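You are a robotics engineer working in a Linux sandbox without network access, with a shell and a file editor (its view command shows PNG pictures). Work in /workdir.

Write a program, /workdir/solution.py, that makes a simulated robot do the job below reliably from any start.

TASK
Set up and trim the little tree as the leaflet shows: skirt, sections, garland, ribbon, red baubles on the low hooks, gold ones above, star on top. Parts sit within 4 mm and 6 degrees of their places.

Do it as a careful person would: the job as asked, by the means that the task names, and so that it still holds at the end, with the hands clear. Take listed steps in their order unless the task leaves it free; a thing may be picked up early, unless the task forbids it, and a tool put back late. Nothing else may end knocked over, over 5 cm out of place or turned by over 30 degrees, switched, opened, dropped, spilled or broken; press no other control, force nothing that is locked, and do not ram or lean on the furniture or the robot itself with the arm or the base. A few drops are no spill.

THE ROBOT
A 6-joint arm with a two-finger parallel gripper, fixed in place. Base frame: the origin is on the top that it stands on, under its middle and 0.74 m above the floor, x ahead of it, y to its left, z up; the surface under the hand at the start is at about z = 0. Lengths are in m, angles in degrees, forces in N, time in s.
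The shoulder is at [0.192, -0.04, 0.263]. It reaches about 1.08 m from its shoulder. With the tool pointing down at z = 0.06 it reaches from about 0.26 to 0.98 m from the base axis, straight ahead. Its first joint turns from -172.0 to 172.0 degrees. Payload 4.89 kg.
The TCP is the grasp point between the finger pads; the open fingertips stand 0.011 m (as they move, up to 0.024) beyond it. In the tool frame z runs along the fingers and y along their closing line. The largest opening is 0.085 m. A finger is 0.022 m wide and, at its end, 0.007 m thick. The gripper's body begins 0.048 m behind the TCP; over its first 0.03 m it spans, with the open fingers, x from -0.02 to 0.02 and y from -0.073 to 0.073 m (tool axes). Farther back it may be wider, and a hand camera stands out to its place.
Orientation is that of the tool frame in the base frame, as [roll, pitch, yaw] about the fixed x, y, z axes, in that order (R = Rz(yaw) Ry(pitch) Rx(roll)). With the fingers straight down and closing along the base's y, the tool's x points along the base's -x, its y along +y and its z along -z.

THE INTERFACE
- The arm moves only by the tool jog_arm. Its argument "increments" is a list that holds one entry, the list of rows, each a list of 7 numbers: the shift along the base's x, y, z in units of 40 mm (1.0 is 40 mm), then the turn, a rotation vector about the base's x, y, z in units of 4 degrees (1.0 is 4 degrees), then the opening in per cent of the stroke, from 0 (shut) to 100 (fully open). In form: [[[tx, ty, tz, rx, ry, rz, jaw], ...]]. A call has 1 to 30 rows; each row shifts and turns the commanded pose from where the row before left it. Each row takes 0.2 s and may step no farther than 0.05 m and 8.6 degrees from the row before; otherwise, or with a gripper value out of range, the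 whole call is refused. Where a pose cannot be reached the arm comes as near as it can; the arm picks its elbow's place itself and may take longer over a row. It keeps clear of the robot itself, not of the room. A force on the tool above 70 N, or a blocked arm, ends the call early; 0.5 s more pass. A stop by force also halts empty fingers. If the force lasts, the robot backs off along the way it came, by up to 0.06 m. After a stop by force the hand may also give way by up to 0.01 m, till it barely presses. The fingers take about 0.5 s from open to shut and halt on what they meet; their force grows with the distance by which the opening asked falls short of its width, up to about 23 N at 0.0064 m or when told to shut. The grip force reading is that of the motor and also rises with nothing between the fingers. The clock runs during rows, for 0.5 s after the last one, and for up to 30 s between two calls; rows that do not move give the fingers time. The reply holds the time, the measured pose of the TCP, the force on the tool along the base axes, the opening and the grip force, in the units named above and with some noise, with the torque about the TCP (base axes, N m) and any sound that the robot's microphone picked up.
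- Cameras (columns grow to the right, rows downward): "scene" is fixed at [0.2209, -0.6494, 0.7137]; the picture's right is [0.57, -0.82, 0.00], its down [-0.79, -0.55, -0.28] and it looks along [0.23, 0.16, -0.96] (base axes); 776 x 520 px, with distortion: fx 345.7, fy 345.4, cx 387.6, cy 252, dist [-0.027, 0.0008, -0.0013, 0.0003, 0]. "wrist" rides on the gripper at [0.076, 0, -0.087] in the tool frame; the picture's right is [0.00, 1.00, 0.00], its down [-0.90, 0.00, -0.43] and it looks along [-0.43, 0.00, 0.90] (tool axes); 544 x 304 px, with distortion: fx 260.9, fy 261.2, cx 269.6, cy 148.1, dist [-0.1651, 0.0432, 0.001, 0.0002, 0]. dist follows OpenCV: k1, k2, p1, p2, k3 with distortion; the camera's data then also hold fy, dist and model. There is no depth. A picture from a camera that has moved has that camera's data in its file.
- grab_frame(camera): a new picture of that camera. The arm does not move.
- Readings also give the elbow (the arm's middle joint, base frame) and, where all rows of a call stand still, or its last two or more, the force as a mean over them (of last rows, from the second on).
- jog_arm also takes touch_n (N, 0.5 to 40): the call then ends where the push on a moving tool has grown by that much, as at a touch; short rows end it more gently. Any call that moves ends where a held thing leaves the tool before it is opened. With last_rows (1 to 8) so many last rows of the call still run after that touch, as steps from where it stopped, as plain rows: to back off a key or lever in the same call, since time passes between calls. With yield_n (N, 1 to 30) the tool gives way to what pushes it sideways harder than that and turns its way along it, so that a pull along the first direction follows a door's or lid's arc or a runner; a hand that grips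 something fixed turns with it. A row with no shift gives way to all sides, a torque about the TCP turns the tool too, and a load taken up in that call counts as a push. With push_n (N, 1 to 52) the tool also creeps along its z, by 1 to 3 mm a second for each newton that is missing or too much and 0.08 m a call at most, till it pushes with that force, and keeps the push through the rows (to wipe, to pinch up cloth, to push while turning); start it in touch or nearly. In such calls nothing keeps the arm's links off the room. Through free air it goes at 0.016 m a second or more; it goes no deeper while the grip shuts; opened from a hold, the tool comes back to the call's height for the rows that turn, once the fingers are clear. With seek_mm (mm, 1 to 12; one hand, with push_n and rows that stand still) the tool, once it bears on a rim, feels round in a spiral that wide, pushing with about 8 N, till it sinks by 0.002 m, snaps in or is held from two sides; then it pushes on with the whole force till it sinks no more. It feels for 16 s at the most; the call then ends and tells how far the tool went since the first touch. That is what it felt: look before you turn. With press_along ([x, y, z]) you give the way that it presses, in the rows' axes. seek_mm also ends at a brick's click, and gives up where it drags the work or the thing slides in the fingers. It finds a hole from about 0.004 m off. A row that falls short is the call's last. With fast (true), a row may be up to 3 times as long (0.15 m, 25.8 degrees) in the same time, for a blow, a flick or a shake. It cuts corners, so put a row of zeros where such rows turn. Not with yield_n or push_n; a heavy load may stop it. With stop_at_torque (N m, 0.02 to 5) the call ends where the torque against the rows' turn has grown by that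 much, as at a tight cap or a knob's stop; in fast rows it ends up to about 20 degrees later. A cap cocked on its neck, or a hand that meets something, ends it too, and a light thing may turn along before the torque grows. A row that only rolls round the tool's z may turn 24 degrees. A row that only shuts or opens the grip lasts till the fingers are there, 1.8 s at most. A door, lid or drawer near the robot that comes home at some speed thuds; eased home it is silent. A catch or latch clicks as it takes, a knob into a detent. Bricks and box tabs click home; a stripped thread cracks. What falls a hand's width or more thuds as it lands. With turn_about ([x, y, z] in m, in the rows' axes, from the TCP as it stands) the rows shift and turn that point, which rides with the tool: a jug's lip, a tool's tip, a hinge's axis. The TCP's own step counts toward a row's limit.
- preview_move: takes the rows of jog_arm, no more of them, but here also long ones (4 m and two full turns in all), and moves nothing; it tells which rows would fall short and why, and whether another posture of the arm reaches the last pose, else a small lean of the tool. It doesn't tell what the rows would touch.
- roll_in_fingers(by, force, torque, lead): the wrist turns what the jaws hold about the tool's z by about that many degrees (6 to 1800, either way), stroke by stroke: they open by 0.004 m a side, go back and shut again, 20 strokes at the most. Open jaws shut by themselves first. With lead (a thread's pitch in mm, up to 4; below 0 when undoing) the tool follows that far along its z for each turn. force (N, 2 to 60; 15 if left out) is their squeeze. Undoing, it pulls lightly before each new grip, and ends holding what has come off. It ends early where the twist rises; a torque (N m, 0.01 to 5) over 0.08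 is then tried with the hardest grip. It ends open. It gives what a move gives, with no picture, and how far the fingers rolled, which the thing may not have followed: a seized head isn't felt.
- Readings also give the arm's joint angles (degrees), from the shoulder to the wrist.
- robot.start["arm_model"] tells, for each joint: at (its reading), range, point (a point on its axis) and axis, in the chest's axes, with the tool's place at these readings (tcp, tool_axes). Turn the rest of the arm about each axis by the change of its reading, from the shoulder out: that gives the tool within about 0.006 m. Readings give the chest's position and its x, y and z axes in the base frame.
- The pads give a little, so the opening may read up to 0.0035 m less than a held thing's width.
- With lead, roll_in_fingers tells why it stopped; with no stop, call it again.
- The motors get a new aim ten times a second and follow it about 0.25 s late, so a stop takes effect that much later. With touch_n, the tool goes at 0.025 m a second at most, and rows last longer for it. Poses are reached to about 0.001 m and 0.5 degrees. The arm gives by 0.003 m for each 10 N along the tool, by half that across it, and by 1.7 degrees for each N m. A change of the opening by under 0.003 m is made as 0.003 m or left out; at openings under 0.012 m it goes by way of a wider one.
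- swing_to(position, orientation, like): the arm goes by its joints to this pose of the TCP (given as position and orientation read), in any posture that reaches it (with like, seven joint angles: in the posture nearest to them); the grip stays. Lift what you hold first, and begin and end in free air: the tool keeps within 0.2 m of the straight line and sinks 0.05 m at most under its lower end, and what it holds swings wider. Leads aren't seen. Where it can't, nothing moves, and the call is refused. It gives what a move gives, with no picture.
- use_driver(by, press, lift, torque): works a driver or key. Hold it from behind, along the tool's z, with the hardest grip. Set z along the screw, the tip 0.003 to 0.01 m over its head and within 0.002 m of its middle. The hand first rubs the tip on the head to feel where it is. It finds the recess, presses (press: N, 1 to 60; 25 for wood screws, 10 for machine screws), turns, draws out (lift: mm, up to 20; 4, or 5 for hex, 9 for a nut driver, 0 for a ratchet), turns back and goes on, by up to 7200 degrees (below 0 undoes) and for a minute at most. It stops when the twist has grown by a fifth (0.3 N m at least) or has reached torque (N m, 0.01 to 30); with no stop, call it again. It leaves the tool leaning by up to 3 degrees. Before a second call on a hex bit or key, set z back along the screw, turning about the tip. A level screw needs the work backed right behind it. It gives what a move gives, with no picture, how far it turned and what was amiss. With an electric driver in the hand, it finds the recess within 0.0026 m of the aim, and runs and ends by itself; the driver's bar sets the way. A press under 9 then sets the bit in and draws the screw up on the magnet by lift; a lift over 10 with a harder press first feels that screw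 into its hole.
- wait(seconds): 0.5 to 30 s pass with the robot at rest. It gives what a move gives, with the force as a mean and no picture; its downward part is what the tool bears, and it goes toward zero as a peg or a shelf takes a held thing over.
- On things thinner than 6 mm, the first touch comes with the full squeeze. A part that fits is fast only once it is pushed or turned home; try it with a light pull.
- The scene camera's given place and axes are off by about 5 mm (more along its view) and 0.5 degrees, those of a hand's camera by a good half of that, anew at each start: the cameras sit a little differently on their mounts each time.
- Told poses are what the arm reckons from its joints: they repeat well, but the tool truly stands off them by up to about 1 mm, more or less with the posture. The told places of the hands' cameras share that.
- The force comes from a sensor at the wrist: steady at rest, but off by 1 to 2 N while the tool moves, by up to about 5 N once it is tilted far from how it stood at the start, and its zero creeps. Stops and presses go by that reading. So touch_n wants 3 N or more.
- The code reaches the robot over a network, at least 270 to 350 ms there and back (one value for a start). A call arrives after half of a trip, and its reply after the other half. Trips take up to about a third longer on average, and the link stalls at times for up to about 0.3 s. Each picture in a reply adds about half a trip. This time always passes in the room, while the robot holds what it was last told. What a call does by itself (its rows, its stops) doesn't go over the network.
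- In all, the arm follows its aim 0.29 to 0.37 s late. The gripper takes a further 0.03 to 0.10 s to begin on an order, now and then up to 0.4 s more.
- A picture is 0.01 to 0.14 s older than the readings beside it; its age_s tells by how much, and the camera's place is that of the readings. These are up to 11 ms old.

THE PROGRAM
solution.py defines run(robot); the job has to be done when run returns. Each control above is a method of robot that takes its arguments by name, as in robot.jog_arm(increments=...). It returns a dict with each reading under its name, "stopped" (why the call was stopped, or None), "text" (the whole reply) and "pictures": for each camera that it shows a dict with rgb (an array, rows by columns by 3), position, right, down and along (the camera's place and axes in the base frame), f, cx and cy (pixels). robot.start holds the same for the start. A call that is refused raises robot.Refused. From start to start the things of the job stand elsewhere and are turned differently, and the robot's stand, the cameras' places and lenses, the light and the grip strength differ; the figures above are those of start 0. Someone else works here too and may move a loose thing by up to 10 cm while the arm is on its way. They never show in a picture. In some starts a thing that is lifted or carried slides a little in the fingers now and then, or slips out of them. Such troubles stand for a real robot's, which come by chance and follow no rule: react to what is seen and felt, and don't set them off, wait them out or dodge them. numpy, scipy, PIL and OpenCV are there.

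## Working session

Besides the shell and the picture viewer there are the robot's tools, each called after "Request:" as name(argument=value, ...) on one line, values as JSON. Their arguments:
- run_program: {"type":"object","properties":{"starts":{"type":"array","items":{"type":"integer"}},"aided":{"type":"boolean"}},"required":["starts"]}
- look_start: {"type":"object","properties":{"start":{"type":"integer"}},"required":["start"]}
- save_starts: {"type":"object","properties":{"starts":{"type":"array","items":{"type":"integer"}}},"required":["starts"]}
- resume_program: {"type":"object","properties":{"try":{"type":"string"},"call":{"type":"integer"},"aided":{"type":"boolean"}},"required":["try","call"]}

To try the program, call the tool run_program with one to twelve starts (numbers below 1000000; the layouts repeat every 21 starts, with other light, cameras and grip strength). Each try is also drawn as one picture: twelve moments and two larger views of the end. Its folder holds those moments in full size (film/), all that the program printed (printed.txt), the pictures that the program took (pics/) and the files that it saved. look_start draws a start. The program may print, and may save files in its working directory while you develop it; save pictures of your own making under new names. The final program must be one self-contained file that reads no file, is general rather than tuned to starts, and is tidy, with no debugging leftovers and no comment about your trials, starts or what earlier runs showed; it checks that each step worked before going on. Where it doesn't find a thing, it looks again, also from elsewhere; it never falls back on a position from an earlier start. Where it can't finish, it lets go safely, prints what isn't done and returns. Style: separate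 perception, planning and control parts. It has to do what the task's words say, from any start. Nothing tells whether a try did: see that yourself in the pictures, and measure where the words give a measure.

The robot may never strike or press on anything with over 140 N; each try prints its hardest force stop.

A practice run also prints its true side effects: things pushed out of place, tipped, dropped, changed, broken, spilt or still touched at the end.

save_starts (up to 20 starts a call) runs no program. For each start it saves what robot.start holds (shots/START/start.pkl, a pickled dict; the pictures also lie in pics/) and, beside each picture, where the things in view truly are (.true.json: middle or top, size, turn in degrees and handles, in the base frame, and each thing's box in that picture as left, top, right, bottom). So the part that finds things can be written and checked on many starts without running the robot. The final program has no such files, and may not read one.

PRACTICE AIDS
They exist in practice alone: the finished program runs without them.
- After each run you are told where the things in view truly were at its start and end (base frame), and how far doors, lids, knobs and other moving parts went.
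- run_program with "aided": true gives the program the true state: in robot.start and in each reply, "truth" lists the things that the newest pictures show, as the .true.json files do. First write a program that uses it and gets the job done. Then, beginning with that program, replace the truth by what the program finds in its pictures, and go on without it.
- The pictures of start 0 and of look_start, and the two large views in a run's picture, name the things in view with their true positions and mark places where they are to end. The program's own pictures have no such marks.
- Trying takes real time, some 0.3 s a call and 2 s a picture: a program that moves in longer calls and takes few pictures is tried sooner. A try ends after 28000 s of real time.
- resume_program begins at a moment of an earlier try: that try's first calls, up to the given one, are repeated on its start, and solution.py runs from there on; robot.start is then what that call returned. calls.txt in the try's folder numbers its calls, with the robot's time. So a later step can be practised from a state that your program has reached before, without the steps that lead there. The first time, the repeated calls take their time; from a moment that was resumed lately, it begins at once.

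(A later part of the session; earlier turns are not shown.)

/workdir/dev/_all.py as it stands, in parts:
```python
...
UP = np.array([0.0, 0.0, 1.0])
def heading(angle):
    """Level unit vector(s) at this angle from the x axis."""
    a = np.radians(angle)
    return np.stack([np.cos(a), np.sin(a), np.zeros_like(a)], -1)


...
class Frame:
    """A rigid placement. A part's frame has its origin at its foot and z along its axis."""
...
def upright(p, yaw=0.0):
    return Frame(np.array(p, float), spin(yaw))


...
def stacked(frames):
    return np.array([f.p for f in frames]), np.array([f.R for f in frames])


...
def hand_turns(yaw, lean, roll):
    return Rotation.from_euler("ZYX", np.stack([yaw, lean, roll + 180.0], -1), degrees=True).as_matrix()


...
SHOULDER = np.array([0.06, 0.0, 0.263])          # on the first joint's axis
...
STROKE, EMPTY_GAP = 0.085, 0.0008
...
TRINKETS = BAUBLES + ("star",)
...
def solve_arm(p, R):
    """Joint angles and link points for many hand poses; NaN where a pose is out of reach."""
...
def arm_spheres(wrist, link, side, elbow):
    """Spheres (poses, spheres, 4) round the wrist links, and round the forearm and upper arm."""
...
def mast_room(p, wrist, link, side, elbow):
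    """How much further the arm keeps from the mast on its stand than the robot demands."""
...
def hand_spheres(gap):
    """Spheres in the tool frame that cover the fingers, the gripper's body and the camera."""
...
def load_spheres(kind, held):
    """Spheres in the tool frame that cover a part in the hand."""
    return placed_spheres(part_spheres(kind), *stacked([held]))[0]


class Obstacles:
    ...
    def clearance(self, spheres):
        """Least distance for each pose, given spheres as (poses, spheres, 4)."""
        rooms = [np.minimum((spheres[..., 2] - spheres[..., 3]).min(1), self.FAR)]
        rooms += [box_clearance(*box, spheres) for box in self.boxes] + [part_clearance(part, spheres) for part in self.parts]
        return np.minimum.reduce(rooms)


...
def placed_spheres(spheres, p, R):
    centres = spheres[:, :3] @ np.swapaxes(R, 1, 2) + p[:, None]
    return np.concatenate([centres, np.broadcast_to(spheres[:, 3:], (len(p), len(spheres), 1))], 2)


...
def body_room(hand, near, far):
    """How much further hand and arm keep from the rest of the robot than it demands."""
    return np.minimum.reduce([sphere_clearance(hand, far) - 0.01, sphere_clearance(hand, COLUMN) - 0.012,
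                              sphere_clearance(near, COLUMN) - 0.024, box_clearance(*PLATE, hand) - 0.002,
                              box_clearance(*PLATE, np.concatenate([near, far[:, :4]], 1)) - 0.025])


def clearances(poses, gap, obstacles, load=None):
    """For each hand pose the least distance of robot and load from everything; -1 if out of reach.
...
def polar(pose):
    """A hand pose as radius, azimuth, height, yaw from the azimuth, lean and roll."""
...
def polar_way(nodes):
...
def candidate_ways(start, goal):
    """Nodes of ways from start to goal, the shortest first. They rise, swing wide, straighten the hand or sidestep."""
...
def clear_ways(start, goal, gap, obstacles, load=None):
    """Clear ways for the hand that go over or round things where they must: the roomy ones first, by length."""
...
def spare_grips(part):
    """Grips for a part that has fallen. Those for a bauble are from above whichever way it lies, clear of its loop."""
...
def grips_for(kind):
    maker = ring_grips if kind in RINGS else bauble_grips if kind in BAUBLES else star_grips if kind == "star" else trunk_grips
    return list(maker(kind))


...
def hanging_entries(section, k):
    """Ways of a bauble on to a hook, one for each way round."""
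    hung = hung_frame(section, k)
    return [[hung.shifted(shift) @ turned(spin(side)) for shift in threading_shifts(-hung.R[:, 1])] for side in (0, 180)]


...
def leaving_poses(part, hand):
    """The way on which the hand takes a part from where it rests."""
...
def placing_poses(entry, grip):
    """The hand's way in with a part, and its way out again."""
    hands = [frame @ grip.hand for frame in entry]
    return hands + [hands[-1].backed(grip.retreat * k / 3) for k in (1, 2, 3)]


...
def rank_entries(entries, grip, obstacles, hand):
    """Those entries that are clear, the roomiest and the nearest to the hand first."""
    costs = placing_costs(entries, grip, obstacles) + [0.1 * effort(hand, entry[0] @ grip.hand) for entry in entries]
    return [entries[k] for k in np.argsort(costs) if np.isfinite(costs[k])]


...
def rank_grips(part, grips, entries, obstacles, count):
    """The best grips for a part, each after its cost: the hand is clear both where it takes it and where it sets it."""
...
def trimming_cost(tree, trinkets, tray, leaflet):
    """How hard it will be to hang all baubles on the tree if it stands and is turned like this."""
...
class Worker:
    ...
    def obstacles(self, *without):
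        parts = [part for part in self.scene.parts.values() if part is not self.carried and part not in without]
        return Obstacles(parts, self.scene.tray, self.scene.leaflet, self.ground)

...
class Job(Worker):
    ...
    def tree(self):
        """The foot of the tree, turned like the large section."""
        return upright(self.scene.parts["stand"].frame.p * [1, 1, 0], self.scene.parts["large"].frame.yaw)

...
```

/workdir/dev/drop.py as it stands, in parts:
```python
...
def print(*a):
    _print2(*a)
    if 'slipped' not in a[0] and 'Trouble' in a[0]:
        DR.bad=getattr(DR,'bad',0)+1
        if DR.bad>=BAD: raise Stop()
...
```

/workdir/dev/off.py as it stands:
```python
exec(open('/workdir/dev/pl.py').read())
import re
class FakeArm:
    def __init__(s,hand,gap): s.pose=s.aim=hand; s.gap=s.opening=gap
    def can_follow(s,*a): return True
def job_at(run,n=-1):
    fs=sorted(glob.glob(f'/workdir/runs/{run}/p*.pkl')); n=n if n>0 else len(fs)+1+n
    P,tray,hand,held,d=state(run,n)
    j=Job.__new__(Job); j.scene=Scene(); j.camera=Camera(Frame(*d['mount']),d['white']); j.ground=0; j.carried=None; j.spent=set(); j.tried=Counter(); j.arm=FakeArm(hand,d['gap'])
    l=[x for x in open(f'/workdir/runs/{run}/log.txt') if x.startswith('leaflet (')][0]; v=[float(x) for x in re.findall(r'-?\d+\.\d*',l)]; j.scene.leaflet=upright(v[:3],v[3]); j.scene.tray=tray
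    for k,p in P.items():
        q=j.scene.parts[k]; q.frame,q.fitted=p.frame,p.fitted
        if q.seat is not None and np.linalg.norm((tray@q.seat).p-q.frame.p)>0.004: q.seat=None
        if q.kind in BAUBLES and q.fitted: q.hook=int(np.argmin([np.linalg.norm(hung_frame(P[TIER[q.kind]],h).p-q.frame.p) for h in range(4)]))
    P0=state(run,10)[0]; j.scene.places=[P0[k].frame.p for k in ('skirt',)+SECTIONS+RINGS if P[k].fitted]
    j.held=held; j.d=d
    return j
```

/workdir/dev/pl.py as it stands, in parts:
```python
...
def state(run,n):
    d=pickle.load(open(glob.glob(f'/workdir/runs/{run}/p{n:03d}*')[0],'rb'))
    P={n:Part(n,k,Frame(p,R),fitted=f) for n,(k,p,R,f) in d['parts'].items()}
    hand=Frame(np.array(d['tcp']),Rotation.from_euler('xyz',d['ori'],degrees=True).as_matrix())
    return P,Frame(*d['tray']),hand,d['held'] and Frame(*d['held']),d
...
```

```bash
cd /workdir && cat > /tmp/t21.py <<'EOF'
exec(open('/workdir/dev/off.py').read())
j=job_at('051_start139',72); part=j.scene.parts['red 1']; sec=j.scene.parts['large']; ents=hanging_entries(sec,1); ob=j.obstacles(part)
c,g=rank_grips(part,grips_for('red'),ents,ob,4)[0]
hand=part.frame@g.hand; e=rank_entries(ents,g,ob,hand)[0]; pl=placing_poses(e,g); start=leaving_poses(part,hand)[-1]; load=load_spheres('red',g.held)
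def why(pose):
    p,R=stacked([pose]); ang,links=solve_arm(p,R); near,far=arm_spheres(*links)
    h=placed_spheres(np.vstack([hand_spheres(g.width),load]),p,R); oh=placed_spheres(np.vstack([hand_spheres(STROKE),load]),p,R)
    return 'q',np.round(ang[0]),'mast %.0f body %.0f hand %.0f arm %.0f'%tuple(1000*x[0] for x in (mast_room(p,*links),body_room(oh,near,far),ob.clearance(h),ob.clearance(np.concatenate([near,far],1))))
print(np.round(polar(start),2),*why(start)); print(np.round(polar(pl[0]),2),*why(pl[0]))
for nodes in candidate_ways(start,pl[0])[:400:80]:
    way=polar_way(nodes); r=clearances(way,g.width,ob,load); k=r.argmin(); ang,_=solve_arm(*stacked(way))
    print(len(way),k,round(r[k],3),np.round(polar(way[k]),2),*why(way[k]),np.nanmax(np.abs(np.diff(ang,axis=0))).round())
print(ob.boxes[-1][0].p)
for yaw in range(0,90,10):
    tr=upright(j.tree.p,yaw); P=state('051_start139',20)[0]
    T=[replace(q,frame=P[k].frame) for k,q in j.scene.parts.items() if q.kind in TRINKETS]
    print(yaw,'%.1f'%trimming_cost(tr,T,j.scene.tray,j.scene.leaflet),end='; ')
EOF
python3 /tmp/t21.py
```

```text
[  0.37 -63.81   0.06 270.77 -57.     0.  ] q [-54.  37. 136. 159. 146. -73.] mast 194 body 12 hand 10 arm 50
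[  0.46 -81.95   0.07 107.14 -57.    -0.  ] q [-117.   37.  110.   96.   59.   23.] mast 4 body 60 hand 10 arm 50
31 2 -1.0 [  0.38 -65.56   0.06 254.94 -57.     0.  ] q [-58.  35. 126. 130. 141. -52.] mast 194 body -4 hand -10 arm 50 10.0
73 59 -1.0 [  0.46 -78.57   0.12 103.77 -33.25   0.  ] q [-108.   20.  119.  115.   67.   41.] mast -1 body 63 hand 1 arm 50 5.0
83 67 -1.0 [  0.45 -81.95   0.2  107.14 -42.75   0.  ] q [-114.   15.  113.   92.   64.   32.] mast -7 body 62 hand 37 arm 50 5.0
96 55 -1.0 [  0.35 -81.16   0.36 128.41 -50.75   0.  ] q [-115.    3.  101.   55.   76.   12.] mast -8 body 67 hand 50 arm 50 6.0
110 59 -1.0 [  0.7  -74.39   0.24 182.5  -44.13   0.  ] q [-83.  71.   6.  34.  98.  -8.] mast 270 body 61 hand 50 arm 50 8.0
[ 0.0048 -0.8714  0.1242]
0 27.0; 10 26.8; 20 25.1; 30 25.2; 40 24.8; 50 75.0; 60 76.8; 70 24.4; 80 25.9; 
```

```bash
cd /workdir && cat > /tmp/t22.py <<'EOF'
exec(open('/workdir/dev/off.py').read())
def polar_poses(nodes):
    radius, azimuth, z, yaw, lean, roll = np.array(nodes).T
    points = SHOULDER * [1, 1, 0] + radius[:, None] * heading(azimuth) + z[:, None] * UP
    return [Frame(p, R) for p, R in zip(points, hand_turns(azimuth + yaw, lean, roll))]
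def way_out(pose, room_of):
    nodes, rng = [polar(pose)], np.random.default_rng(0)
    for _ in range(15):
        steps = nodes[-1] + rng.uniform(-1, 1, (100, 6)) * [0.015, 2, 0.015, 8, 6, 3]
        nodes.append(steps[np.argmax(room_of(polar_poses(steps)) + 0.1 * steps[:, 2] - 1e-4 * np.abs(steps[:, 4:]).sum(1))])
    return nodes
for n in (72,86):
  j=job_at('051_start139',n); part=j.scene.parts['red 1']; sec=j.scene.parts['large']; ents=hanging_entries(sec,1); ob=j.obstacles(part)
  for c,g in rank_grips(part,grips_for('red'),ents,ob,4)+rank_grips(part,spare_grips(part),ents,ob,3):
    hand=part.frame@g.hand; e=rank_entries(ents,g,ob,hand)[0]; pl=placing_poses(e,g); start=leaving_poses(part,hand)[-1]; load=load_spheres('red',g.held)
    room=lambda P:clearances(P,g.width,ob,load); t0=time.time()
    A,B=way_out(start,room),way_out(pl[0],room); t1=time.time()-t0
    w=next(clear_ways(*polar_poses([A[-1],B[-1]]),g.width,ob,load),None)
    print(n,np.round(1000*room(polar_poses(A))[::2]),np.round(1000*room(polar_poses(B))[::2]),np.round(B[-1],2),w and len(w),'%.1f'%t1)
EOF
python3 /tmp/t22.py
```

```text
72 [10. 40. 40. 40. 40. 40. 40. 40.] [ 6. 32. 40. 40. 40. 40. 40. 40.] [  0.39 -94.37   0.21 140.   -85.98   1.26] 46 0.3
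72 [13. 40. 40. 40. 40. 40. 40. 40.] [10. 28. 40. 40. 40. 40. 40. 40.] [  0.44 -98.37   0.2  142.03 -73.73   0.9 ] 43 0.3
72 [17. 39. 40. 40. 40. 40. 40. 40.] [10. 30. 32. 36. 40. 40. 40. 40.] [  0.5  -92.55   0.18 281.87  73.19 -14.82] None 0.3
72 [13. 40. 40. 40. 40. 40. 40. 40.] [10. 24. 34. 38. 40. 40. 40. 40.] [  0.5  -98.08   0.2  301.58  70.64  -3.31] None 0.3
86 [18. 40. 40. 40. 40. 40. 40. 40.] [10. 37. 40. 40. 40. 40. 40. 40.] [   0.5  -100.79    0.23  148.43  -61.38   -1.75] 41 0.3
86 [21. 40. 40. 40. 40. 40. 40. 40.] [ 6. 32. 40. 40. 40. 40. 40. 40.] [  0.45 -99.65   0.21 137.63 -75.25   1.86] 49 0.3
86 [18. 40. 40. 40. 40. 40. 40. 40.] [10. 36. 40. 40. 40. 40. 40. 40.] [  0.43 -97.16   0.22 143.64 -84.55  -2.72] 46 0.3
86 [13. 39. 40. 40. 40. 40. 40. 40.] [10. 35. 40. 40. 40. 40. 40. 40.] [  0.47 -99.65   0.23 144.57 -70.    -1.47] 44 0.3
86 [18. 40. 40. 40. 40. 40. 40. 40.] [10. 35. 40. 40. 40. 40. 40. 40.] [  0.5  -97.05   0.2  130.71 -68.88  -1.7 ] 37 0.3
```

```bash
cd /workdir && wc -l src/*.py && ls dev && cat /tmp/t22.py
```

```text
    18 src/00_head.py
   275 src/10_geom.py
   230 src/20_view.py
   108 src/22_outlines.py
   233 src/24_find.py
    37 src/26_leaflet.py
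   187 src/28_scene.py
   313 src/30_plan.py
   293 src/35_grips.py
    92 src/40_arm.py
   308 src/50_worker.py
   274 src/55_job.py
  2368 total
_all.py
a1.py
a2.py
base.py
drop.py
e1.py
e2.py
e3.py
e4.py
e5.py
e6.py
e7.py
e8.py
e9.py
ed.py
fin.py
gauge.pkl
geo.py
land.py
lib.py
mk.sh
mock.py
mounts.pkl
off.py
pl.py
rect.py
rs.py
self.pkl
sheet.py
slips.py
state.py
sum.sh
t.py
t1.py
t2.py
t_cost.py
t_gauge.py
t_loop.py
t_meas.py
t_plan.py
t_plan2.py
t_prev.py
t_sec.py
t_self.py
t_self2.py
t_self3.py
t_self4.py
t_self5.py
t_star.py
tip.py
tr.py
x.py
y.py
exec(open('/workdir/dev/off.py').read())
def polar_poses(nodes):
    radius, azimuth, z, yaw, lean, roll = np.array(nodes).T
    points = SHOULDER * [1, 1, 0] + radius[:, None] * heading(azimuth) + z[:, None] * UP
    return [Frame(p, R) for p, R in zip(points, hand_turns(azimuth + yaw, lean, roll))]
def way_out(pose, room_of):
    nodes, rng = [polar(pose)], np.random.default_rng(0)
    for _ in range(15):
        steps = nodes[-1] + rng.uniform(-1, 1, (100, 6)) * [0.015, 2, 0.015, 8, 6, 3]
        nodes.append(steps[np.argmax(room_of(polar_poses(steps)) + 0.1 * steps[:, 2] - 1e-4 * np.abs(steps[:, 4:]).sum(1))])
    return nodes
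for n in (72,86):
  j=job_at('051_start139',n); part=j.scene.parts['red 1']; sec=j.scene.parts['large']; ents=hanging_entries(sec,1); ob=j.obstacles(part)
  for c,g in rank_grips(part,grips_for('red'),ents,ob,4)+rank_grips(part,spare_grips(part),ents,ob,3):
    hand=part.frame@g.hand; e=rank_entries(ents,g,ob,hand)[0]; pl=placing_poses(e,g); start=leaving_poses(part,hand)[-1]; load=load_spheres('red',g.held)
    room=lambda P:clearances(P,g.width,ob,load); t0=time.time()
    A,B=way_out(start,room),way_out(pl[0],room); t1=time.time()-t0
    w=next(clear_ways(*polar_poses([A[-1],B[-1]]),g.width,ob,load),None)
    print(n,np.round(1000*room(polar_poses(A))[::2]),np.round(1000*room(polar_poses(B))[::2]),np.round(B[-1],2),w and len(w),'%.1f'%t1)
```

```bash
cd /workdir && cat src/00_head.py src/10_geom.py src/30_plan.py
```

```text
"""Sets up and trims the little tree in the leaflet's order.

The file has four parts: the geometry of the robot and the kit, perception (wrist camera),
planning (reach and clearance) and control (the arm and the steps of the job).
Lengths are in metres and angles in degrees, in the base frame unless stated otherwise.
"""
from collections import Counter
from contextlib import suppress
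from copy import copy
from dataclasses import dataclass, field, replace
from functools import cache, reduce
from itertools import compress, islice, product

import cv2
import numpy as np
from scipy import ndimage
from scipy.spatial.transform import Rotation, Slerp


# ======================================================================================
# Geometry
# ======================================================================================

UP = np.array([0.0, 0.0, 1.0])


def heading(angle):
    """Level unit vector(s) at this angle from the x axis."""
    a = np.radians(angle)
    return np.stack([np.cos(a), np.sin(a), np.zeros_like(a)], -1)


def bearing(v):
    return float(np.degrees(np.arctan2(v[1], v[0])))


def wrap(angle, period=360.0):
    return (angle + period / 2) % period - period / 2


def unit(v):
    return v / np.linalg.norm(v, axis=-1, keepdims=True)


def spin(angle):
    """Rotation about the vertical."""
    return np.column_stack([heading(angle), heading(angle + 90), UP])


def turn(vector):
    """Rotation given as a vector in degrees."""
    return Rotation.from_rotvec(vector, degrees=True).as_matrix()


@dataclass(frozen=True)
class Frame:
    """A rigid placement. A part's frame has its origin at its foot and z along its axis."""
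    p: np.ndarray
    R: np.ndarray = field(default_factory=lambda: np.eye(3))

    def __call__(self, points):
        return np.asarray(points, float) @ self.R.T + self.p

    def __matmul__(self, other):
        return Frame(self(other.p), self.R @ other.R)

    def inverse(self):
        return Frame(-self.R.T @ self.p, self.R.T)

    def shifted(self, by):
        return Frame(self.p + by, self.R)

    def raised(self, by):
        return self.shifted(by * UP)

    def backed(self, by):
        return self.shifted(-by * self.R[:, 2])

    @property
    def yaw(self):
        return bearing(self.R[:, 0])

    @property
    def tilt(self):
        return float(np.degrees(np.arccos(np.clip(self.R[2, 2], -1, 1))))

    @property
    def on_table(self):
        return self.tilt < 0.1 and abs(self.p[2]) < 2e-4


def upright(p, yaw=0.0):
    return Frame(np.array(p, float), spin(yaw))


def turned(R):
    return Frame(np.zeros(3), R)


def stacked(frames):
    return np.array([f.p for f in frames]), np.array([f.R for f in frames])


def all_round(count):
    """Directions spread evenly over the sphere."""
    k = np.arange(count)
    z = 1 - (2 * k + 1) / count
    return np.sqrt(1 - z * z)[:, None] * heading(137.5 * k) + z[:, None] * UP


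def hand_turns(yaw, lean, roll):
    return Rotation.from_euler("ZYX", np.stack([yaw, lean, roll + 180.0], -1), degrees=True).as_matrix()


def hand_pose(p, yaw, lean=0.0, roll=0.0):
    """The hand with its camera towards yaw. It leans to the camera's side if lean > 0; roll is about its x."""
    return Frame(np.array(p, float), hand_turns(yaw, lean, roll))


def hand_angles(pose):
    """Yaw, lean and roll as hand_pose takes them."""
    lean = float(np.degrees(np.arcsin(np.clip(-pose.R[2, 0], -1, 1))))
    rest = hand_pose(pose.p, pose.yaw, lean).R.T @ pose.R
    return pose.yaw, lean, float(np.degrees(np.arctan2(rest[2, 1], rest[1, 1])))


# --- The robot ---

SHOULDER = np.array([0.06, 0.0, 0.263])          # on the first joint's axis
UPPER_ARM, FOREARM, WRIST_OFFSET, WRIST_LINK, TOOL_LENGTH = 0.425, 0.392, 0.134, 0.1, 0.242
JOINT_LOW = np.array([-154.0, -94.0, 10.0, -64.0, 18.0, -177.0])
JOINT_HIGH = np.array([64.0, 109.0, 160.0, 269.0, 150.0, 177.0])
MAST = np.array([-0.0875, -0.1667])
PLATE = upright([0.013, -0.04, 0.0845]), np.array([0.1395, 0.177, 0.0185])       # that the arm stands on: middle and half size
COLUMN = np.array([[*SHOULDER[:2], z, 0.075] for z in (0.12, 0.17, 0.22, 0.28)])
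STROKE, EMPTY_GAP = 0.085, 0.0008
CAMERA_AT = np.array([0.076, 0.0, -0.087])       # in the tool frame
CAMERA_LOOKS = np.array([-0.43, 0.0, 0.903])
CAMERA_SLANT = 25.5
WORK_LOW, WORK_HIGH = np.array([-0.1, -1.15]), np.array([0.7, 0.25])     # the part of the table top that is searched


def fingertip(gap):
    """How far the fingertips stand beyond the TCP at this opening."""
    return float(np.sqrt(0.057 ** 2 - (gap / 2 - 0.0052) ** 2) - 0.0327)


def finger_blocks(gap):
    """The corners, in the tool frame, of blocks that cover what the wrist camera sees of the fingers."""
    g, tip = gap / 2, fingertip(gap)
    pad = [(x, g + y, tip - z) for x in (-0.011, 0.011) for y, z in ((0, 0), (0.007, 0), (0, 0.038), (0.014, 0.038), (0.013, 0.012))]
    knuckle = [(x, g + y, tip - z) for x in (-0.019, 0.019) for y, z in ((0.001, 0.038), (0.013, 0.036), (0.001, 0.052), (0.013, 0.052))]
    knuckle += [(x, y, -0.062) for x in (-0.019, 0.019) for y in (0.007, 0.02)]
    lever = [(x, y, z) for x in (-0.014, 0.014) for y, z in ((g + 0.007, tip - 0.037), (g + 0.029, tip - 0.041), (0.07, -0.066 - 0.25 * g), (g + 0.007, -0.07))]
    return [np.array(block) * [1, side, 1] for block in (pad, knuckle, lever) for side in (-1, 1)]


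# --- The kit ---

@dataclass(frozen=True)
class Kind:
    """outline: strokes (r0, z0, r1, z1, half thickness) revolved about the part's axis."""
    outline: tuple
    seat: float = 0.0          # height of its foot on the finished tree
    sleeve: float = 0.0        # how far it slides on to the part below
    middle: float = 0.0        # height of its middle
    period: float = 0.0        # the turn about its axis after which it looks the same; 0 if round
    hook: float = 0.0          # radius of the hooks' notches

    @property
    def radius(self):
        return max(max(r0, r1) + thick for r0, _, r1, _, thick in self.outline)


KINDS = {
    "stand": Kind(((0.048, 0.004, 0.015, 0.018, 0.004), (0, 0.02, 0, 0.06, 0.0095), (0, 0.06, 0, 0.088, 0.0063))),
    "skirt": Kind(((0.082, 0.002, 0.018, 0.024, 0.003), (0.014, 0.026, 0.014, 0.041, 0.003)), 0.001, 0.07, 0.012),
    "large": Kind(((0.012, 0.045, 0.104, 0.008, 0.007), (0, 0.005, 0, 0.064, 0.0097),
                   (0, 0.06, 0, 0.092, 0.0063)), 0.0705, 0.025, 0.02, 90.0, 0.120),
    "garland": Kind(((0.064, 0.005, 0.064, 0.005, 0.005),), 0.104, 0.0, 0.005),
    "middle": Kind(((0.012, 0.039, 0.079, 0.008, 0.007), (0, 0.005, 0, 0.058, 0.0097),
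                    (0, 0.06, 0, 0.086, 0.0063)), 0.1447, 0.025, 0.02, 90.0, 0.095),
    "ribbon": Kind(((0.050, 0.001, 0.044, 0.017, 0.0015),), 0.174, 0.0, 0.009),
    "small": Kind(((0.008, 0.05, 0.052, 0.008, 0.007), (0, 0.005, 0, 0.099, 0.005)), 0.2125, 0.025, 0.02, 360 / 13),
    "red": Kind(((0, 0.014, 0, 0.014, 0.014),), middle=0.014, period=180.0),
    "gold": Kind(((0, 0.014, 0, 0.014, 0.014),), middle=0.014, period=180.0),
    "star": Kind(((0, 0.009, 0, 0.02, 0.009), (0, 0.03, 0, 0.06, 0.006)), 0.294, 0.022, 0.048, 180.0),
}
SECTIONS, RINGS, BAUBLES = ("large", "middle", "small"), ("garland", "ribbon"), ("red", "gold")
TRINKETS = BAUBLES + ("star",)
TIER = {"red": "large", "gold": "middle"}
RING_UNDER = {"middle": "garland", "small": "ribbon"}
HOOK_NOTCH_Z, HOOK_TIP_OUT, HOOK_TIP_Z = 0.0042, 0.014, 0.0145
BALL_RADIUS, LOOP_Z, LOOP_RADIUS = 0.014, 0.044, 0.011
BAUBLE_LYING = Frame(BALL_RADIUS * UP, turn([104, 0, 0])) @ Frame(-BALL_RADIUS * UP)
SMALL_TIPPED = Frame(0.031 * UP, turn([0, -120, 0])) @ Frame(-0.0495 * UP)
RIBBON_SLOPE = 22.0
RIBBON_INVERTED = Frame(0.018 * UP, turn([180, 0, 0]))
RIBBON_ON_EDGE = Frame(0.053 * UP, turn([0, 82, 0])) @ Frame(-0.009 * UP)
RING_RIM = {"garland": (0.069, 0.003), "ribbon": (0.0489, 0.007)}      # radius and height at which a fingertip can push it
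STAR_FACE = Frame(0.048 * UP, turn([0, -90, 0]) @ turn([90, 0, 0]))        # at its centre, with x along the top point
STAR_FACET = np.array([0.030 * heading(0.0), 0.0143 * heading(36.0), 0.007 * UP])      # tip, inner corner and bulge, in that frame
SLEEVE_RADIUS, SLEEVE_LENGTH = 0.0088, 0.022
STAR_LYING = Frame(np.array([0.0, 0.0, 0.009]), turn([94, 0, 0]))
TRAY_HALF = np.array([0.12, 0.048, 0.005])
POCKETS = [np.array([x, y, 0.006]) for y in (-0.023, 0.023) for x in (-0.092, -0.046, 0.0, 0.046)]      # red, then gold
TRAY_STAR = np.array([0.096, 0.0, 0.010])
LEAFLET_WIDTH, LEAFLET_HEIGHT, LEAFLET_LEAN = 0.42, 0.31, 30.0


@dataclass(eq=False)
class Part:
    name: str
    kind: str
    frame: Frame = None        # None while it is not known where it is
    seat: Frame = None         # its place in the tray's frame, while it is there
    hook: int = None           # the hook that it hangs on
    fitted: bool = False
    astray: bool = False       # it may be some way off its frame, and lie in any way

    @property
    def shape(self):
        return KINDS[self.kind]

    @property
    def middle(self):
        return self.frame(self.shape.middle * UP)

    @property
    def tipped(self):
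        return self.kind in SECTIONS and self.frame.tilt > 60


def hook_notch(section, k):
    """The notch of a section's hook, and the level direction in which the hook points."""
    return section.frame(section.shape.hook * heading(90 * k) + HOOK_NOTCH_Z * UP), heading(section.frame.yaw + 90 * k)


def hung_frame(section, k):
    """A bauble on a hook, with its y pointing inwards."""
    notch, out = hook_notch(section, k)
    return upright(notch - (LOOP_Z + 0.0085) * UP, bearing(out) + 90)


def free_pockets(baubles):
    return [pocket for pocket in POCKETS if not any(np.allclose(part.seat.p, pocket) for part in baubles)]


@cache
def part_extras(kind):
    """Spheres round those features of a part that are not round about its axis."""
    shape = KINDS[kind]
    if shape.hook:
        wire = ((-0.008, 0.007), (0, HOOK_NOTCH_Z), (HOOK_TIP_OUT / 2, 0.0094), (HOOK_TIP_OUT, HOOK_TIP_Z))
        return [(*((shape.hook + out) * heading(a) + z * UP), 0.003) for a in (0, 90, 180, 270) for out, z in wire]
    if kind in BAUBLES:
        wire = [(LOOP_RADIUS * np.cos(a), 0, LOOP_Z + LOOP_RADIUS * np.sin(a), 0.002) for a in np.arange(8) * np.pi / 4]
        return wire + [(0, 0, LOOP_Z, 0.005)]
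    if kind == "star":
        return [(*STAR_FACE(r * heading(a)), thick) for a in range(0, 360, 72) for r, thick in ((0.028, 0.002), (0.017, 0.005))]
    return []


@cache
def part_spheres(kind):
    """Spheres in a part's own frame that cover it."""
    spheres = []
    for (r0, z0, r1, z1, thick), t in product(KINDS[kind].outline, (0.0, 0.5, 1.0)):
        r, z = r0 + t * (r1 - r0), z0 + t * (z1 - z0)
        spheres += [(*(r * heading(a) + z * UP), thick) for a in np.linspace(0, 360, 1 + int(r * 200), False)]
    return np.array(spheres + part_extras(kind))


class Relief:
    """The height of whatever is uppermost on the table."""
    CELL = 0.003

    def __init__(self, parts, tray):
        axes = [np.arange(low, high, self.CELL) for low, high in zip(WORK_LOW, WORK_HIGH)]
        points = np.stack(np.meshgrid(*axes, 0.0, indexing="ij"), -1)[:, :, 0]
        self.top = np.zeros(points.shape[:2])
        if tray is not None:
            self.top[np.all(np.abs(tray.inverse()(points)) < TRAY_HALF, -1)] = 2 * TRAY_HALF[2]
        for part in parts:
            r = np.linalg.norm((points - part.frame.p)[..., :2], axis=-1)
            for r0, z0, r1, z1, thick in part.shape.outline:
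                t = np.clip((r - r0) / (r1 - r0), 0, 1) if r1 != r0 else 1.0
                height = (part.frame.p[2] + z0 + t * (z1 - z0) + thick) * (np.abs(r - r0 - t * (r1 - r0)) < thick + 0.002)
                self.top = np.maximum(self.top, height)

    def __call__(self, points):
        cells = np.clip(np.round((points[..., :2] - WORK_LOW) / self.CELL).astype(int), 0, np.subtract(self.top.shape, 1))
        return self.top[cells[..., 0], cells[..., 1]]

# ======================================================================================
# Planning
# ======================================================================================

FROM_ABOVE = -20.0         # the hand's lean at which the camera looks straight down
APPROACH = 0.045           # how far the hand goes straight before a grip


def solve_arm(p, R):
    """Joint angles and link points for many hand poses; NaN where a pose is out of reach."""
    z = R[:, :, 2]
    wrist = p - TOOL_LENGTH * z
    w = wrist - SHOULDER
    with np.errstate(invalid="ignore"):
        q1 = np.arctan2(w[:, 1], w[:, 0]) - np.arcsin(WRIST_OFFSET / np.hypot(w[:, 0], w[:, 1]))
        out, side = heading(np.degrees(q1)), heading(np.degrees(q1) + 90)
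        q5 = np.arccos(np.sum(z * side, 1))
        slope = np.arctan2(np.sum(z * out, 1), z[:, 2]) % (2 * np.pi) - np.pi / 2
        link = np.sin(slope)[:, None] * out + np.cos(slope)[:, None] * UP
        reach, rise = np.sum((w - WRIST_LINK * link) * out, 1), (w - WRIST_LINK * link)[:, 2]
        q3 = np.arccos((reach ** 2 + rise ** 2 - UPPER_ARM ** 2 - FOREARM ** 2) / (2 * UPPER_ARM * FOREARM))
    q2 = np.arctan2(reach, rise) - np.arctan2(FOREARM * np.sin(q3), UPPER_ARM + FOREARM * np.cos(q3))
    q6 = np.arctan2(np.sum(np.cross(-link, R[:, :, 0]) * z, 1), np.sum(-link * R[:, :, 0], 1))
    angles = np.degrees(np.stack([q1, q2, q3, q2 + q3 - slope + np.pi / 2, q5, q6], 1))
    elbow = SHOULDER + UPPER_ARM * (np.sin(q2)[:, None] * out + np.cos(q2)[:, None] * UP)
    return angles, (wrist, link, side, elbow)


def arm_spheres(wrist, link, side, elbow):
    """Spheres (poses, spheres, 4) round the wrist links, and round the forearm and upper arm."""
    def chain(a, b, r0, r1, n):
        t = np.linspace(0, 1, n)[None, :, None]
        return np.concatenate([a[:, None] * (1 - t) + b[:, None] * t,
                               np.broadcast_to(r0 + (r1 - r0) * t, (len(a), n, 1))], 2)
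    knee = wrist - WRIST_LINK * link
    near = [chain(wrist, knee - 0.02 * link, 0.044, 0.044, 4), chain(knee, knee - 0.15 * side, 0.044, 0.044, 5)]
    far = [chain(knee - 0.127 * side, elbow, 0.042, 0.052, 11),
           chain(elbow + 0.14 * side, SHOULDER + 0.14 * side, 0.074, 0.078, 9)]
    return np.concatenate(near, 1), np.concatenate(far, 1)


def mast_room(p, wrist, link, side, elbow):
    """How much further the arm keeps from the mast on its stand than the robot demands."""
    knee = wrist - WRIST_LINK * link
    end = knee - 0.127 * side
    guards = [(p, 0.16)] + [(knee - along * side, 0.076) for along in (0.0, 0.075, 0.15)]
    guards += [(end + share * (elbow - end), keep) for share, keep in ((1 / 6, 0.105), (1 / 2, 0.076), (5 / 6, 0.091))]
    return np.min([np.linalg.norm(point[:, :2] - MAST, axis=1) - keep for point, keep in guards], 0)


def hand_spheres(gap):
    """Spheres in the tool frame that cover the fingers, the gripper's body and the camera."""
    g, tip = gap / 2, fingertip(gap)
    fingers, body = [], []
    for s in (-1, 1):
        for x in (-1, 1):
            fingers += [(0.0078 * x, s * (g + 0.0035), tip - 0.003 - 0.009 * k, 0.0036) for k in range(4)]
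            fingers += [(0.004 * x, s * (g + 0.008), tip - back, 0.0047) for back in (0.012, 0.022, 0.032)]
            fingers += [(0.011 * x, s * (g + 0.008), tip - 0.046, 0.0085),
                        (0.005 * x, s * (g + 0.024), tip - 0.048, 0.008)]
        joint, driver = np.array([g + 0.024, tip - 0.048]), np.array([0.061, -0.072 - 0.25 * g])
        for t, x, radius in ((0.2, -0.005, 0.009), (0.2, 0.005, 0.009), (0.4, 0, 0.012), (0.7, 0, 0.012), (1.0, 0, 0.012)):
            y, z = joint + t * (driver - joint)
            body.append((x, s * y, z, radius))
        body += [(0, s * 0.018, -0.07, 0.022), (0, s * 0.018, -0.09, 0.025),
                 (-0.042, s * 0.008, -0.094, 0.016), (-0.042, s * 0.008, -0.11, 0.016)]
    body += [(0, 0, -z, 0.04) for z in np.arange(0.13, 0.28, 0.028)]
    body += [(0.082, 0, -0.099, 0.021), (0.055, 0, -0.115, 0.014)]
    return np.array(fingers + body)


def load_spheres(kind, held):
    """Spheres in the tool frame that cover a part in the hand."""
    return placed_spheres(part_spheres(kind), *stacked([held]))[0]


class Obstacles:
    """Distances, up to FAR, from spheres to the table, the robot's stand, the leaflet, the tray and the parts."""
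    FAR = 0.05

    def __init__(self, parts, tray=None, leaflet=None, ground=0.0):
        self.ground = ground
        self.boxes = [PLATE]
        if tray is not None:
            self.boxes.append((tray.raised(TRAY_HALF[2]), TRAY_HALF))
        if leaflet is not None:
            sheet = leaflet @ Frame(np.zeros(3), turn([0, -LEAFLET_LEAN, 0])) @ upright([-0.02, 0, LEAFLET_HEIGHT / 2])
            self.boxes.append((sheet, np.array([0.025, LEAFLET_WIDTH / 2 + 0.015, LEAFLET_HEIGHT / 2 + 0.003])))
        self.parts = [part for part in parts if part.frame is not None]

    def clearance(self, spheres):
        """Least distance for each pose, given spheres as (poses, spheres, 4)."""
        rooms = [np.minimum((spheres[..., 2] - spheres[..., 3]).min(1), self.FAR)]
        rooms += [box_clearance(*box, spheres) for box in self.boxes] + [part_clearance(part, spheres) for part in self.parts]
        return np.minimum.reduce(rooms)


def box_clearance(frame, half, spheres):
    """Least distance from a box for each pose, given spheres as (poses, spheres, 4)."""
    d = np.abs((spheres[..., :3].reshape(-1, 3) - frame.p) @ frame.R) - half
    outside = np.maximum(d, 0)
    distances = np.sqrt(np.einsum("ij,ij->i", outside, outside)) + np.minimum(d.max(1), 0)
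    return (distances.reshape(spheres.shape[:2]) - spheres[..., 3]).min(1)


def part_clearance(part, spheres):
    """Least distance from one part for each pose, given spheres as (poses, spheres, 4)."""
    strokes, extras = np.array(part.shape.outline), np.array(part_extras(part.kind)).reshape(-1, 4)
    size = max(np.hypot(strokes[:, 0:4:2], strokes[:, 1:4:2]).max(), np.linalg.norm(extras[:, :3], axis=1).max(initial=0))
    offsets = spheres[..., :3] - part.frame.p
    near = np.einsum("nki,nki->nk", offsets, offsets) < (size + spheres[..., 3] + Obstacles.FAR) ** 2
    local = offsets[near] @ part.frame.R
    r, z = np.hypot(local[:, 0], local[:, 1]), local[:, 2]
    best = (pair_distances(local, extras[:, :3]) - extras[:, 3]).min(1, initial=1.0)
    for r0, z0, r1, z1, thick in strokes:
        dr, dz = r1 - r0, z1 - z0
        t = np.clip(((r - r0) * dr + (z - z0) * dz) / (dr * dr + dz * dz + 1e-12), 0, 1)
        best = np.minimum(best, np.hypot(r - r0 - t * dr, z - z0 - t * dz) - thick)
    distances = np.full(near.shape, Obstacles.FAR)
    distances[near] = best - spheres[..., 3][near]
    return distances.min(1)


def pair_distances(a, b):
    squares = np.sum(a * a, -1)[..., :, None] + np.sum(b * b, -1)[..., None, :] - 2 * a @ np.swapaxes(b, -1, -2)
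    return np.sqrt(np.maximum(squares, 0))


def placed_spheres(spheres, p, R):
    centres = spheres[:, :3] @ np.swapaxes(R, 1, 2) + p[:, None]
    return np.concatenate([centres, np.broadcast_to(spheres[:, 3:], (len(p), len(spheres), 1))], 2)


def sphere_clearance(a, b):
    return (pair_distances(a[..., :3], b[..., :3]) - a[..., 3:] - b[..., None, :, 3]).min((1, 2))


def body_room(hand, near, far):
    """How much further hand and arm keep from the rest of the robot than it demands."""
    return np.minimum.reduce([sphere_clearance(hand, far) - 0.01, sphere_clearance(hand, COLUMN) - 0.012,
                              sphere_clearance(near, COLUMN) - 0.024, box_clearance(*PLATE, hand) - 0.002,
                              box_clearance(*PLATE, np.concatenate([near, far[:, :4]], 1)) - 0.025])


def clearances(poses, gap, obstacles, load=None):
    """For each hand pose the least distance of robot and load from everything; -1 if out of reach.

    Coming close to the robot's own limits, for which it reckons with open fingers, counts as a small distance.
    """
    p, R = stacked(poses)
    angles, links = solve_arm(p, R)
    slack = np.minimum(0.003 * np.minimum(angles - JOINT_LOW, JOINT_HIGH - angles).min(1), mast_room(p, *links))
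    good, result = slack > 0, np.full(len(poses), -1.0)
    if not good.any():
        return result
    near, far = arm_spheres(*(link[good] for link in links))
    hand, open_hand = (placed_spheres(np.vstack([hand_spheres(g)] + ([] if load is None else [load])), p[good], R[good]) for g in (gap, STROKE))
    slack = np.minimum(slack[good], body_room(open_hand, near, far))
    room = np.minimum.reduce([obstacles.clearance(hand), (hand[..., 2] - hand[..., 3]).min(1) - obstacles.ground,
                              obstacles.clearance(np.concatenate([near, far], 1)) - 0.01, 2 * slack - 0.003])
    result[good] = np.where(slack > -0.004, room, -1)
    return result


def straight(a, b, step=0.01, angle=3.0):
    """Poses along the straight way from a (left out) to b."""
    spin_by = Rotation.from_matrix(b.R @ a.R.T).as_rotvec(degrees=True)
    n = int(np.ceil(max(np.linalg.norm(b.p - a.p) / step, np.linalg.norm(spin_by) / angle, 1)))
    t = np.arange(1, n + 1)[:, None] / n
    return [Frame(p, R @ a.R) for p, R in zip(a.p + t * (b.p - a.p), turn(t * spin_by))]


def polar(pose):
    """A hand pose as radius, azimuth, height, yaw from the azimuth, lean and roll."""
    yaw, lean, roll = hand_angles(pose)
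    wrist = pose.p - TOOL_LENGTH * pose.R[:, 2] - SHOULDER
    forbidden = bearing(wrist) - np.degrees(np.arcsin(min(1, WRIST_OFFSET / np.hypot(*wrist[:2]))))
    azimuth = bearing(pose.p - SHOULDER)
    return np.array([np.hypot(*(pose.p - SHOULDER)[:2]), azimuth, pose.p[2],
                     (yaw - forbidden) % 360 + forbidden - azimuth, lean, roll])


def polar_way(nodes):
    steps = []
    for a, b in zip(nodes, nodes[1:]):
        d = np.abs(b - a)
        length = np.linalg.norm([d[0], np.radians(d[1]) * max(a[0], b[0]), d[2]])
        n = int(np.ceil(max(length / 0.012, (d[1] + d[3]) / 6, d[4] / 5, d[5] / 5)))
        steps += [a + (b - a) * k / n for k in range(1, n + 1)]
    radius, azimuth, z, yaw, lean, roll = np.array(steps or nodes).T
    points = SHOULDER * [1, 1, 0] + radius[:, None] * heading(azimuth) + z[:, None] * UP
    return [Frame(p, R) for p, R in zip(points, hand_turns(azimuth + yaw, lean, roll))]


def candidate_ways(start, goal):
    """Nodes of ways from start to goal, the shortest first. They rise, swing wide, straighten the hand or sidestep."""
    a, b = polar(start), polar(goal)
    heights = [0.0] + [z for z in np.arange(0.08, 0.56, 0.04) if z > min(a[2], b[2])]
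    rng = np.random.default_rng(0)

    def nodes(first, last, height, radius, straighten):
        way = np.array([a, first, first, first, last, last, last, b])
        way[2:6, 2] = np.maximum(way[2:6, 2], height)
        if radius:
            way[3:5, 0] = radius
        if straighten:
            way[3:5, 4:] = 0.0
        return way

    def sidestep(pose):
        if rng.random() < 0.5:
            return polar(pose.backed(rng.choice([0.0, 0.0, 0.03, 0.06, 0.1])))
        node = polar(pose.shifted(rng.uniform(0.02, 0.09) * heading(rng.uniform(0, 360)) + rng.uniform(0, 0.02) * UP))
        if rng.random() < 0.5:
            node[2:5] += rng.uniform(0, 0.06), rng.uniform(-25, 25), -rng.uniform(0, 0.6) * node[4]
        return node

    def length(way):
        steps = np.diff(way, axis=0)
        return np.linalg.norm(steps[:, :3] * [1, np.radians(a[0] + b[0]) / 2, 1], axis=1).sum() + 0.001 * np.abs(steps[:, 4]).sum()

    ways = [nodes(a, b, *style) for style in product(heights, (0, 0.55), (False, True))]
    ways += [nodes(sidestep(start), sidestep(goal), rng.choice(heights), rng.choice([0, 0, 0, 0.35, 0.42, 0.55, 0.7]), k % 3 == 0)
             for k in range(400)]
    return sorted(ways, key=length)


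def clear_ways(start, goal, gap, obstacles, load=None):
    """Clear ways for the hand that go over or round things where they must: the roomy ones first, by length."""
    ends = clearances([start, goal], gap, obstacles, load)
    if ends[1] <= -1:
        return

    def lack(way):
        """The share of the wanted room that the way lacks. Close to its ends it may be as near to things as they are."""
        points = np.array([pose.p for pose in way])
        needed, wanted = (np.minimum(*[max(room, -0.01) - 0.002 + gain * np.linalg.norm(points - end.p, axis=1)
                                       for room, end in zip(ends, (start, goal))]).clip(max=most)
                          for gain, most in ((0.12, 0.0), (0.25, 0.025)))
        room = clearances(way, gap, obstacles, load)
        return np.inf if np.any(room < needed) else np.max((wanted - room) / np.maximum(wanted, 0.004))

    narrow, least = [], np.inf
    for nodes in candidate_ways(start, goal):
        way = polar_way(nodes)[:-1] + [goal]
        angles, _ = solve_arm(*stacked([start] + way))
        if not np.all(np.abs(np.diff(angles, axis=0)) < 25) or lack(way[::4]) >= least:
            continue
        short = lack(way)
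        if short <= 0:
            yield way
        elif short < least:
            narrow, least = [way] + narrow, short
    yield from narrow


def withdrawing_ways(pose, gap, obstacles, load):
    """Short ways out of a narrow place, the best first: up or back, or else to a side."""
    outwards = [pose.raised(0.04), pose.backed(0.04), pose.backed(0.03).raised(0.02)]
    ways = [straight(pose, end, 0.005) for end in outwards + [pose.shifted(0.03 * direction) for direction in all_round(30)[:16]]]
    merits = [np.minimum(clearances(way, gap, obstacles, load), 0.01).mean() + 0.004 * (k < len(outwards)) for k, way in enumerate(ways)]
    return [ways[k] for k in np.argsort(merits)[::-1]]


def viewing_poses(target, distance, yaw, lean, obstacles, loose_yaw=None):
    """Clear hand poses from which the camera sees the target above the fingers, the best first.

    They look as nearly as they can like a hand at yaw and lean. With loose_yaw only the line of sight
    counts, and the hand rather stays near that yaw.
    """
    sight = CAMERA_AT + distance * turn([0, 6, 0]) @ CAMERA_LOOKS
    poses = [hand_pose(target, yaw + a, b) for a in np.arange(-180, 180, 15) for b in lean % 10 + np.arange(-60, 51, 10)]
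    poses = [pose.shifted(-pose.R @ sight) for pose in poses]
    line_of_sight, wanted = unit(sight - CAMERA_AT), hand_pose(target, yaw, lean)

    def cost(pose):
        askew = np.degrees(np.linalg.norm((pose.R - wanted.R) @ line_of_sight))
        return askew + (0.5 * abs(wrap(pose.yaw - yaw)) if loose_yaw is None else 0.04 * abs(wrap(pose.yaw - loose_yaw)))

    rooms = np.minimum(clearances(poses, 0.0, obstacles), clearances(poses, STROKE, obstacles))
    return sorted((pose for pose, room in zip(poses, rooms) if room > 0.022), key=cost)


def slanting_poses(target, distance, yaw, obstacles, blinds):
    """Clear hand poses that look down aslant at a target, the best first: near this yaw, and with no blinds in the way."""
    poses = [pose for further in (0.0, 0.05) for pose in viewing_poses(target, distance + further, yaw, FROM_ABOVE, obstacles)]
    if not poses:
        return []
    lines = np.array([pose(CAMERA_AT) - target for pose in poses])
    rays = target + unit(lines)[:, None] * np.arange(0.03, 0.2, 0.01)[:, None]
    hidden = blinds.clearance(np.concatenate([rays, np.zeros_like(rays[..., :1])], -1)) < 0.012
    costs = 100 * hidden + np.abs(np.degrees(np.arccos(unit(lines)[:, 2])) - 40) + 600 * np.linalg.norm(lines, axis=1)
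    costs += [0.05 * abs(wrap(pose.yaw - yaw)) + 0.3 * abs(hand_angles(pose)[1]) for pose in poses]
    return [poses[k] for k in np.argsort(costs)]


def checking_views(part, axis):
    """Target, distance, yaw and lean of the views in which a part on the tree can be checked."""
    if part.kind in BAUBLES:
        outward = bearing(part.frame.p - axis)
        return [(part.frame(0.05 * UP), 0.22, outward, 30)] + [(part.middle, 0.2, outward + side, 25) for side in (25, -25)]
    if part.kind == "star":
        return [(part.middle, 0.18, part.frame.yaw + side, lean) for side, lean in ((0, 10), (180, 10), (90, 30), (270, 30))]
    if part.kind == "small":
        return [(part.frame(0.03 * UP), 0.3, yaw, 30) for yaw in (180, 90, 0, -90)]
    return [(part.frame.p, 0.2 + 1.1 * part.shape.radius, 90 * k, FROM_ABOVE + 12 * k) for k in range(4)]


def effort(a, b):
    """Roughly how far the hand has to go between two poses, in metres."""
    d = polar(b) - polar(a)
    return float(np.linalg.norm(b.p - a.p) + 0.002 * (abs(d[1] + d[3]) + abs(d[4]) + abs(d[5])))
```

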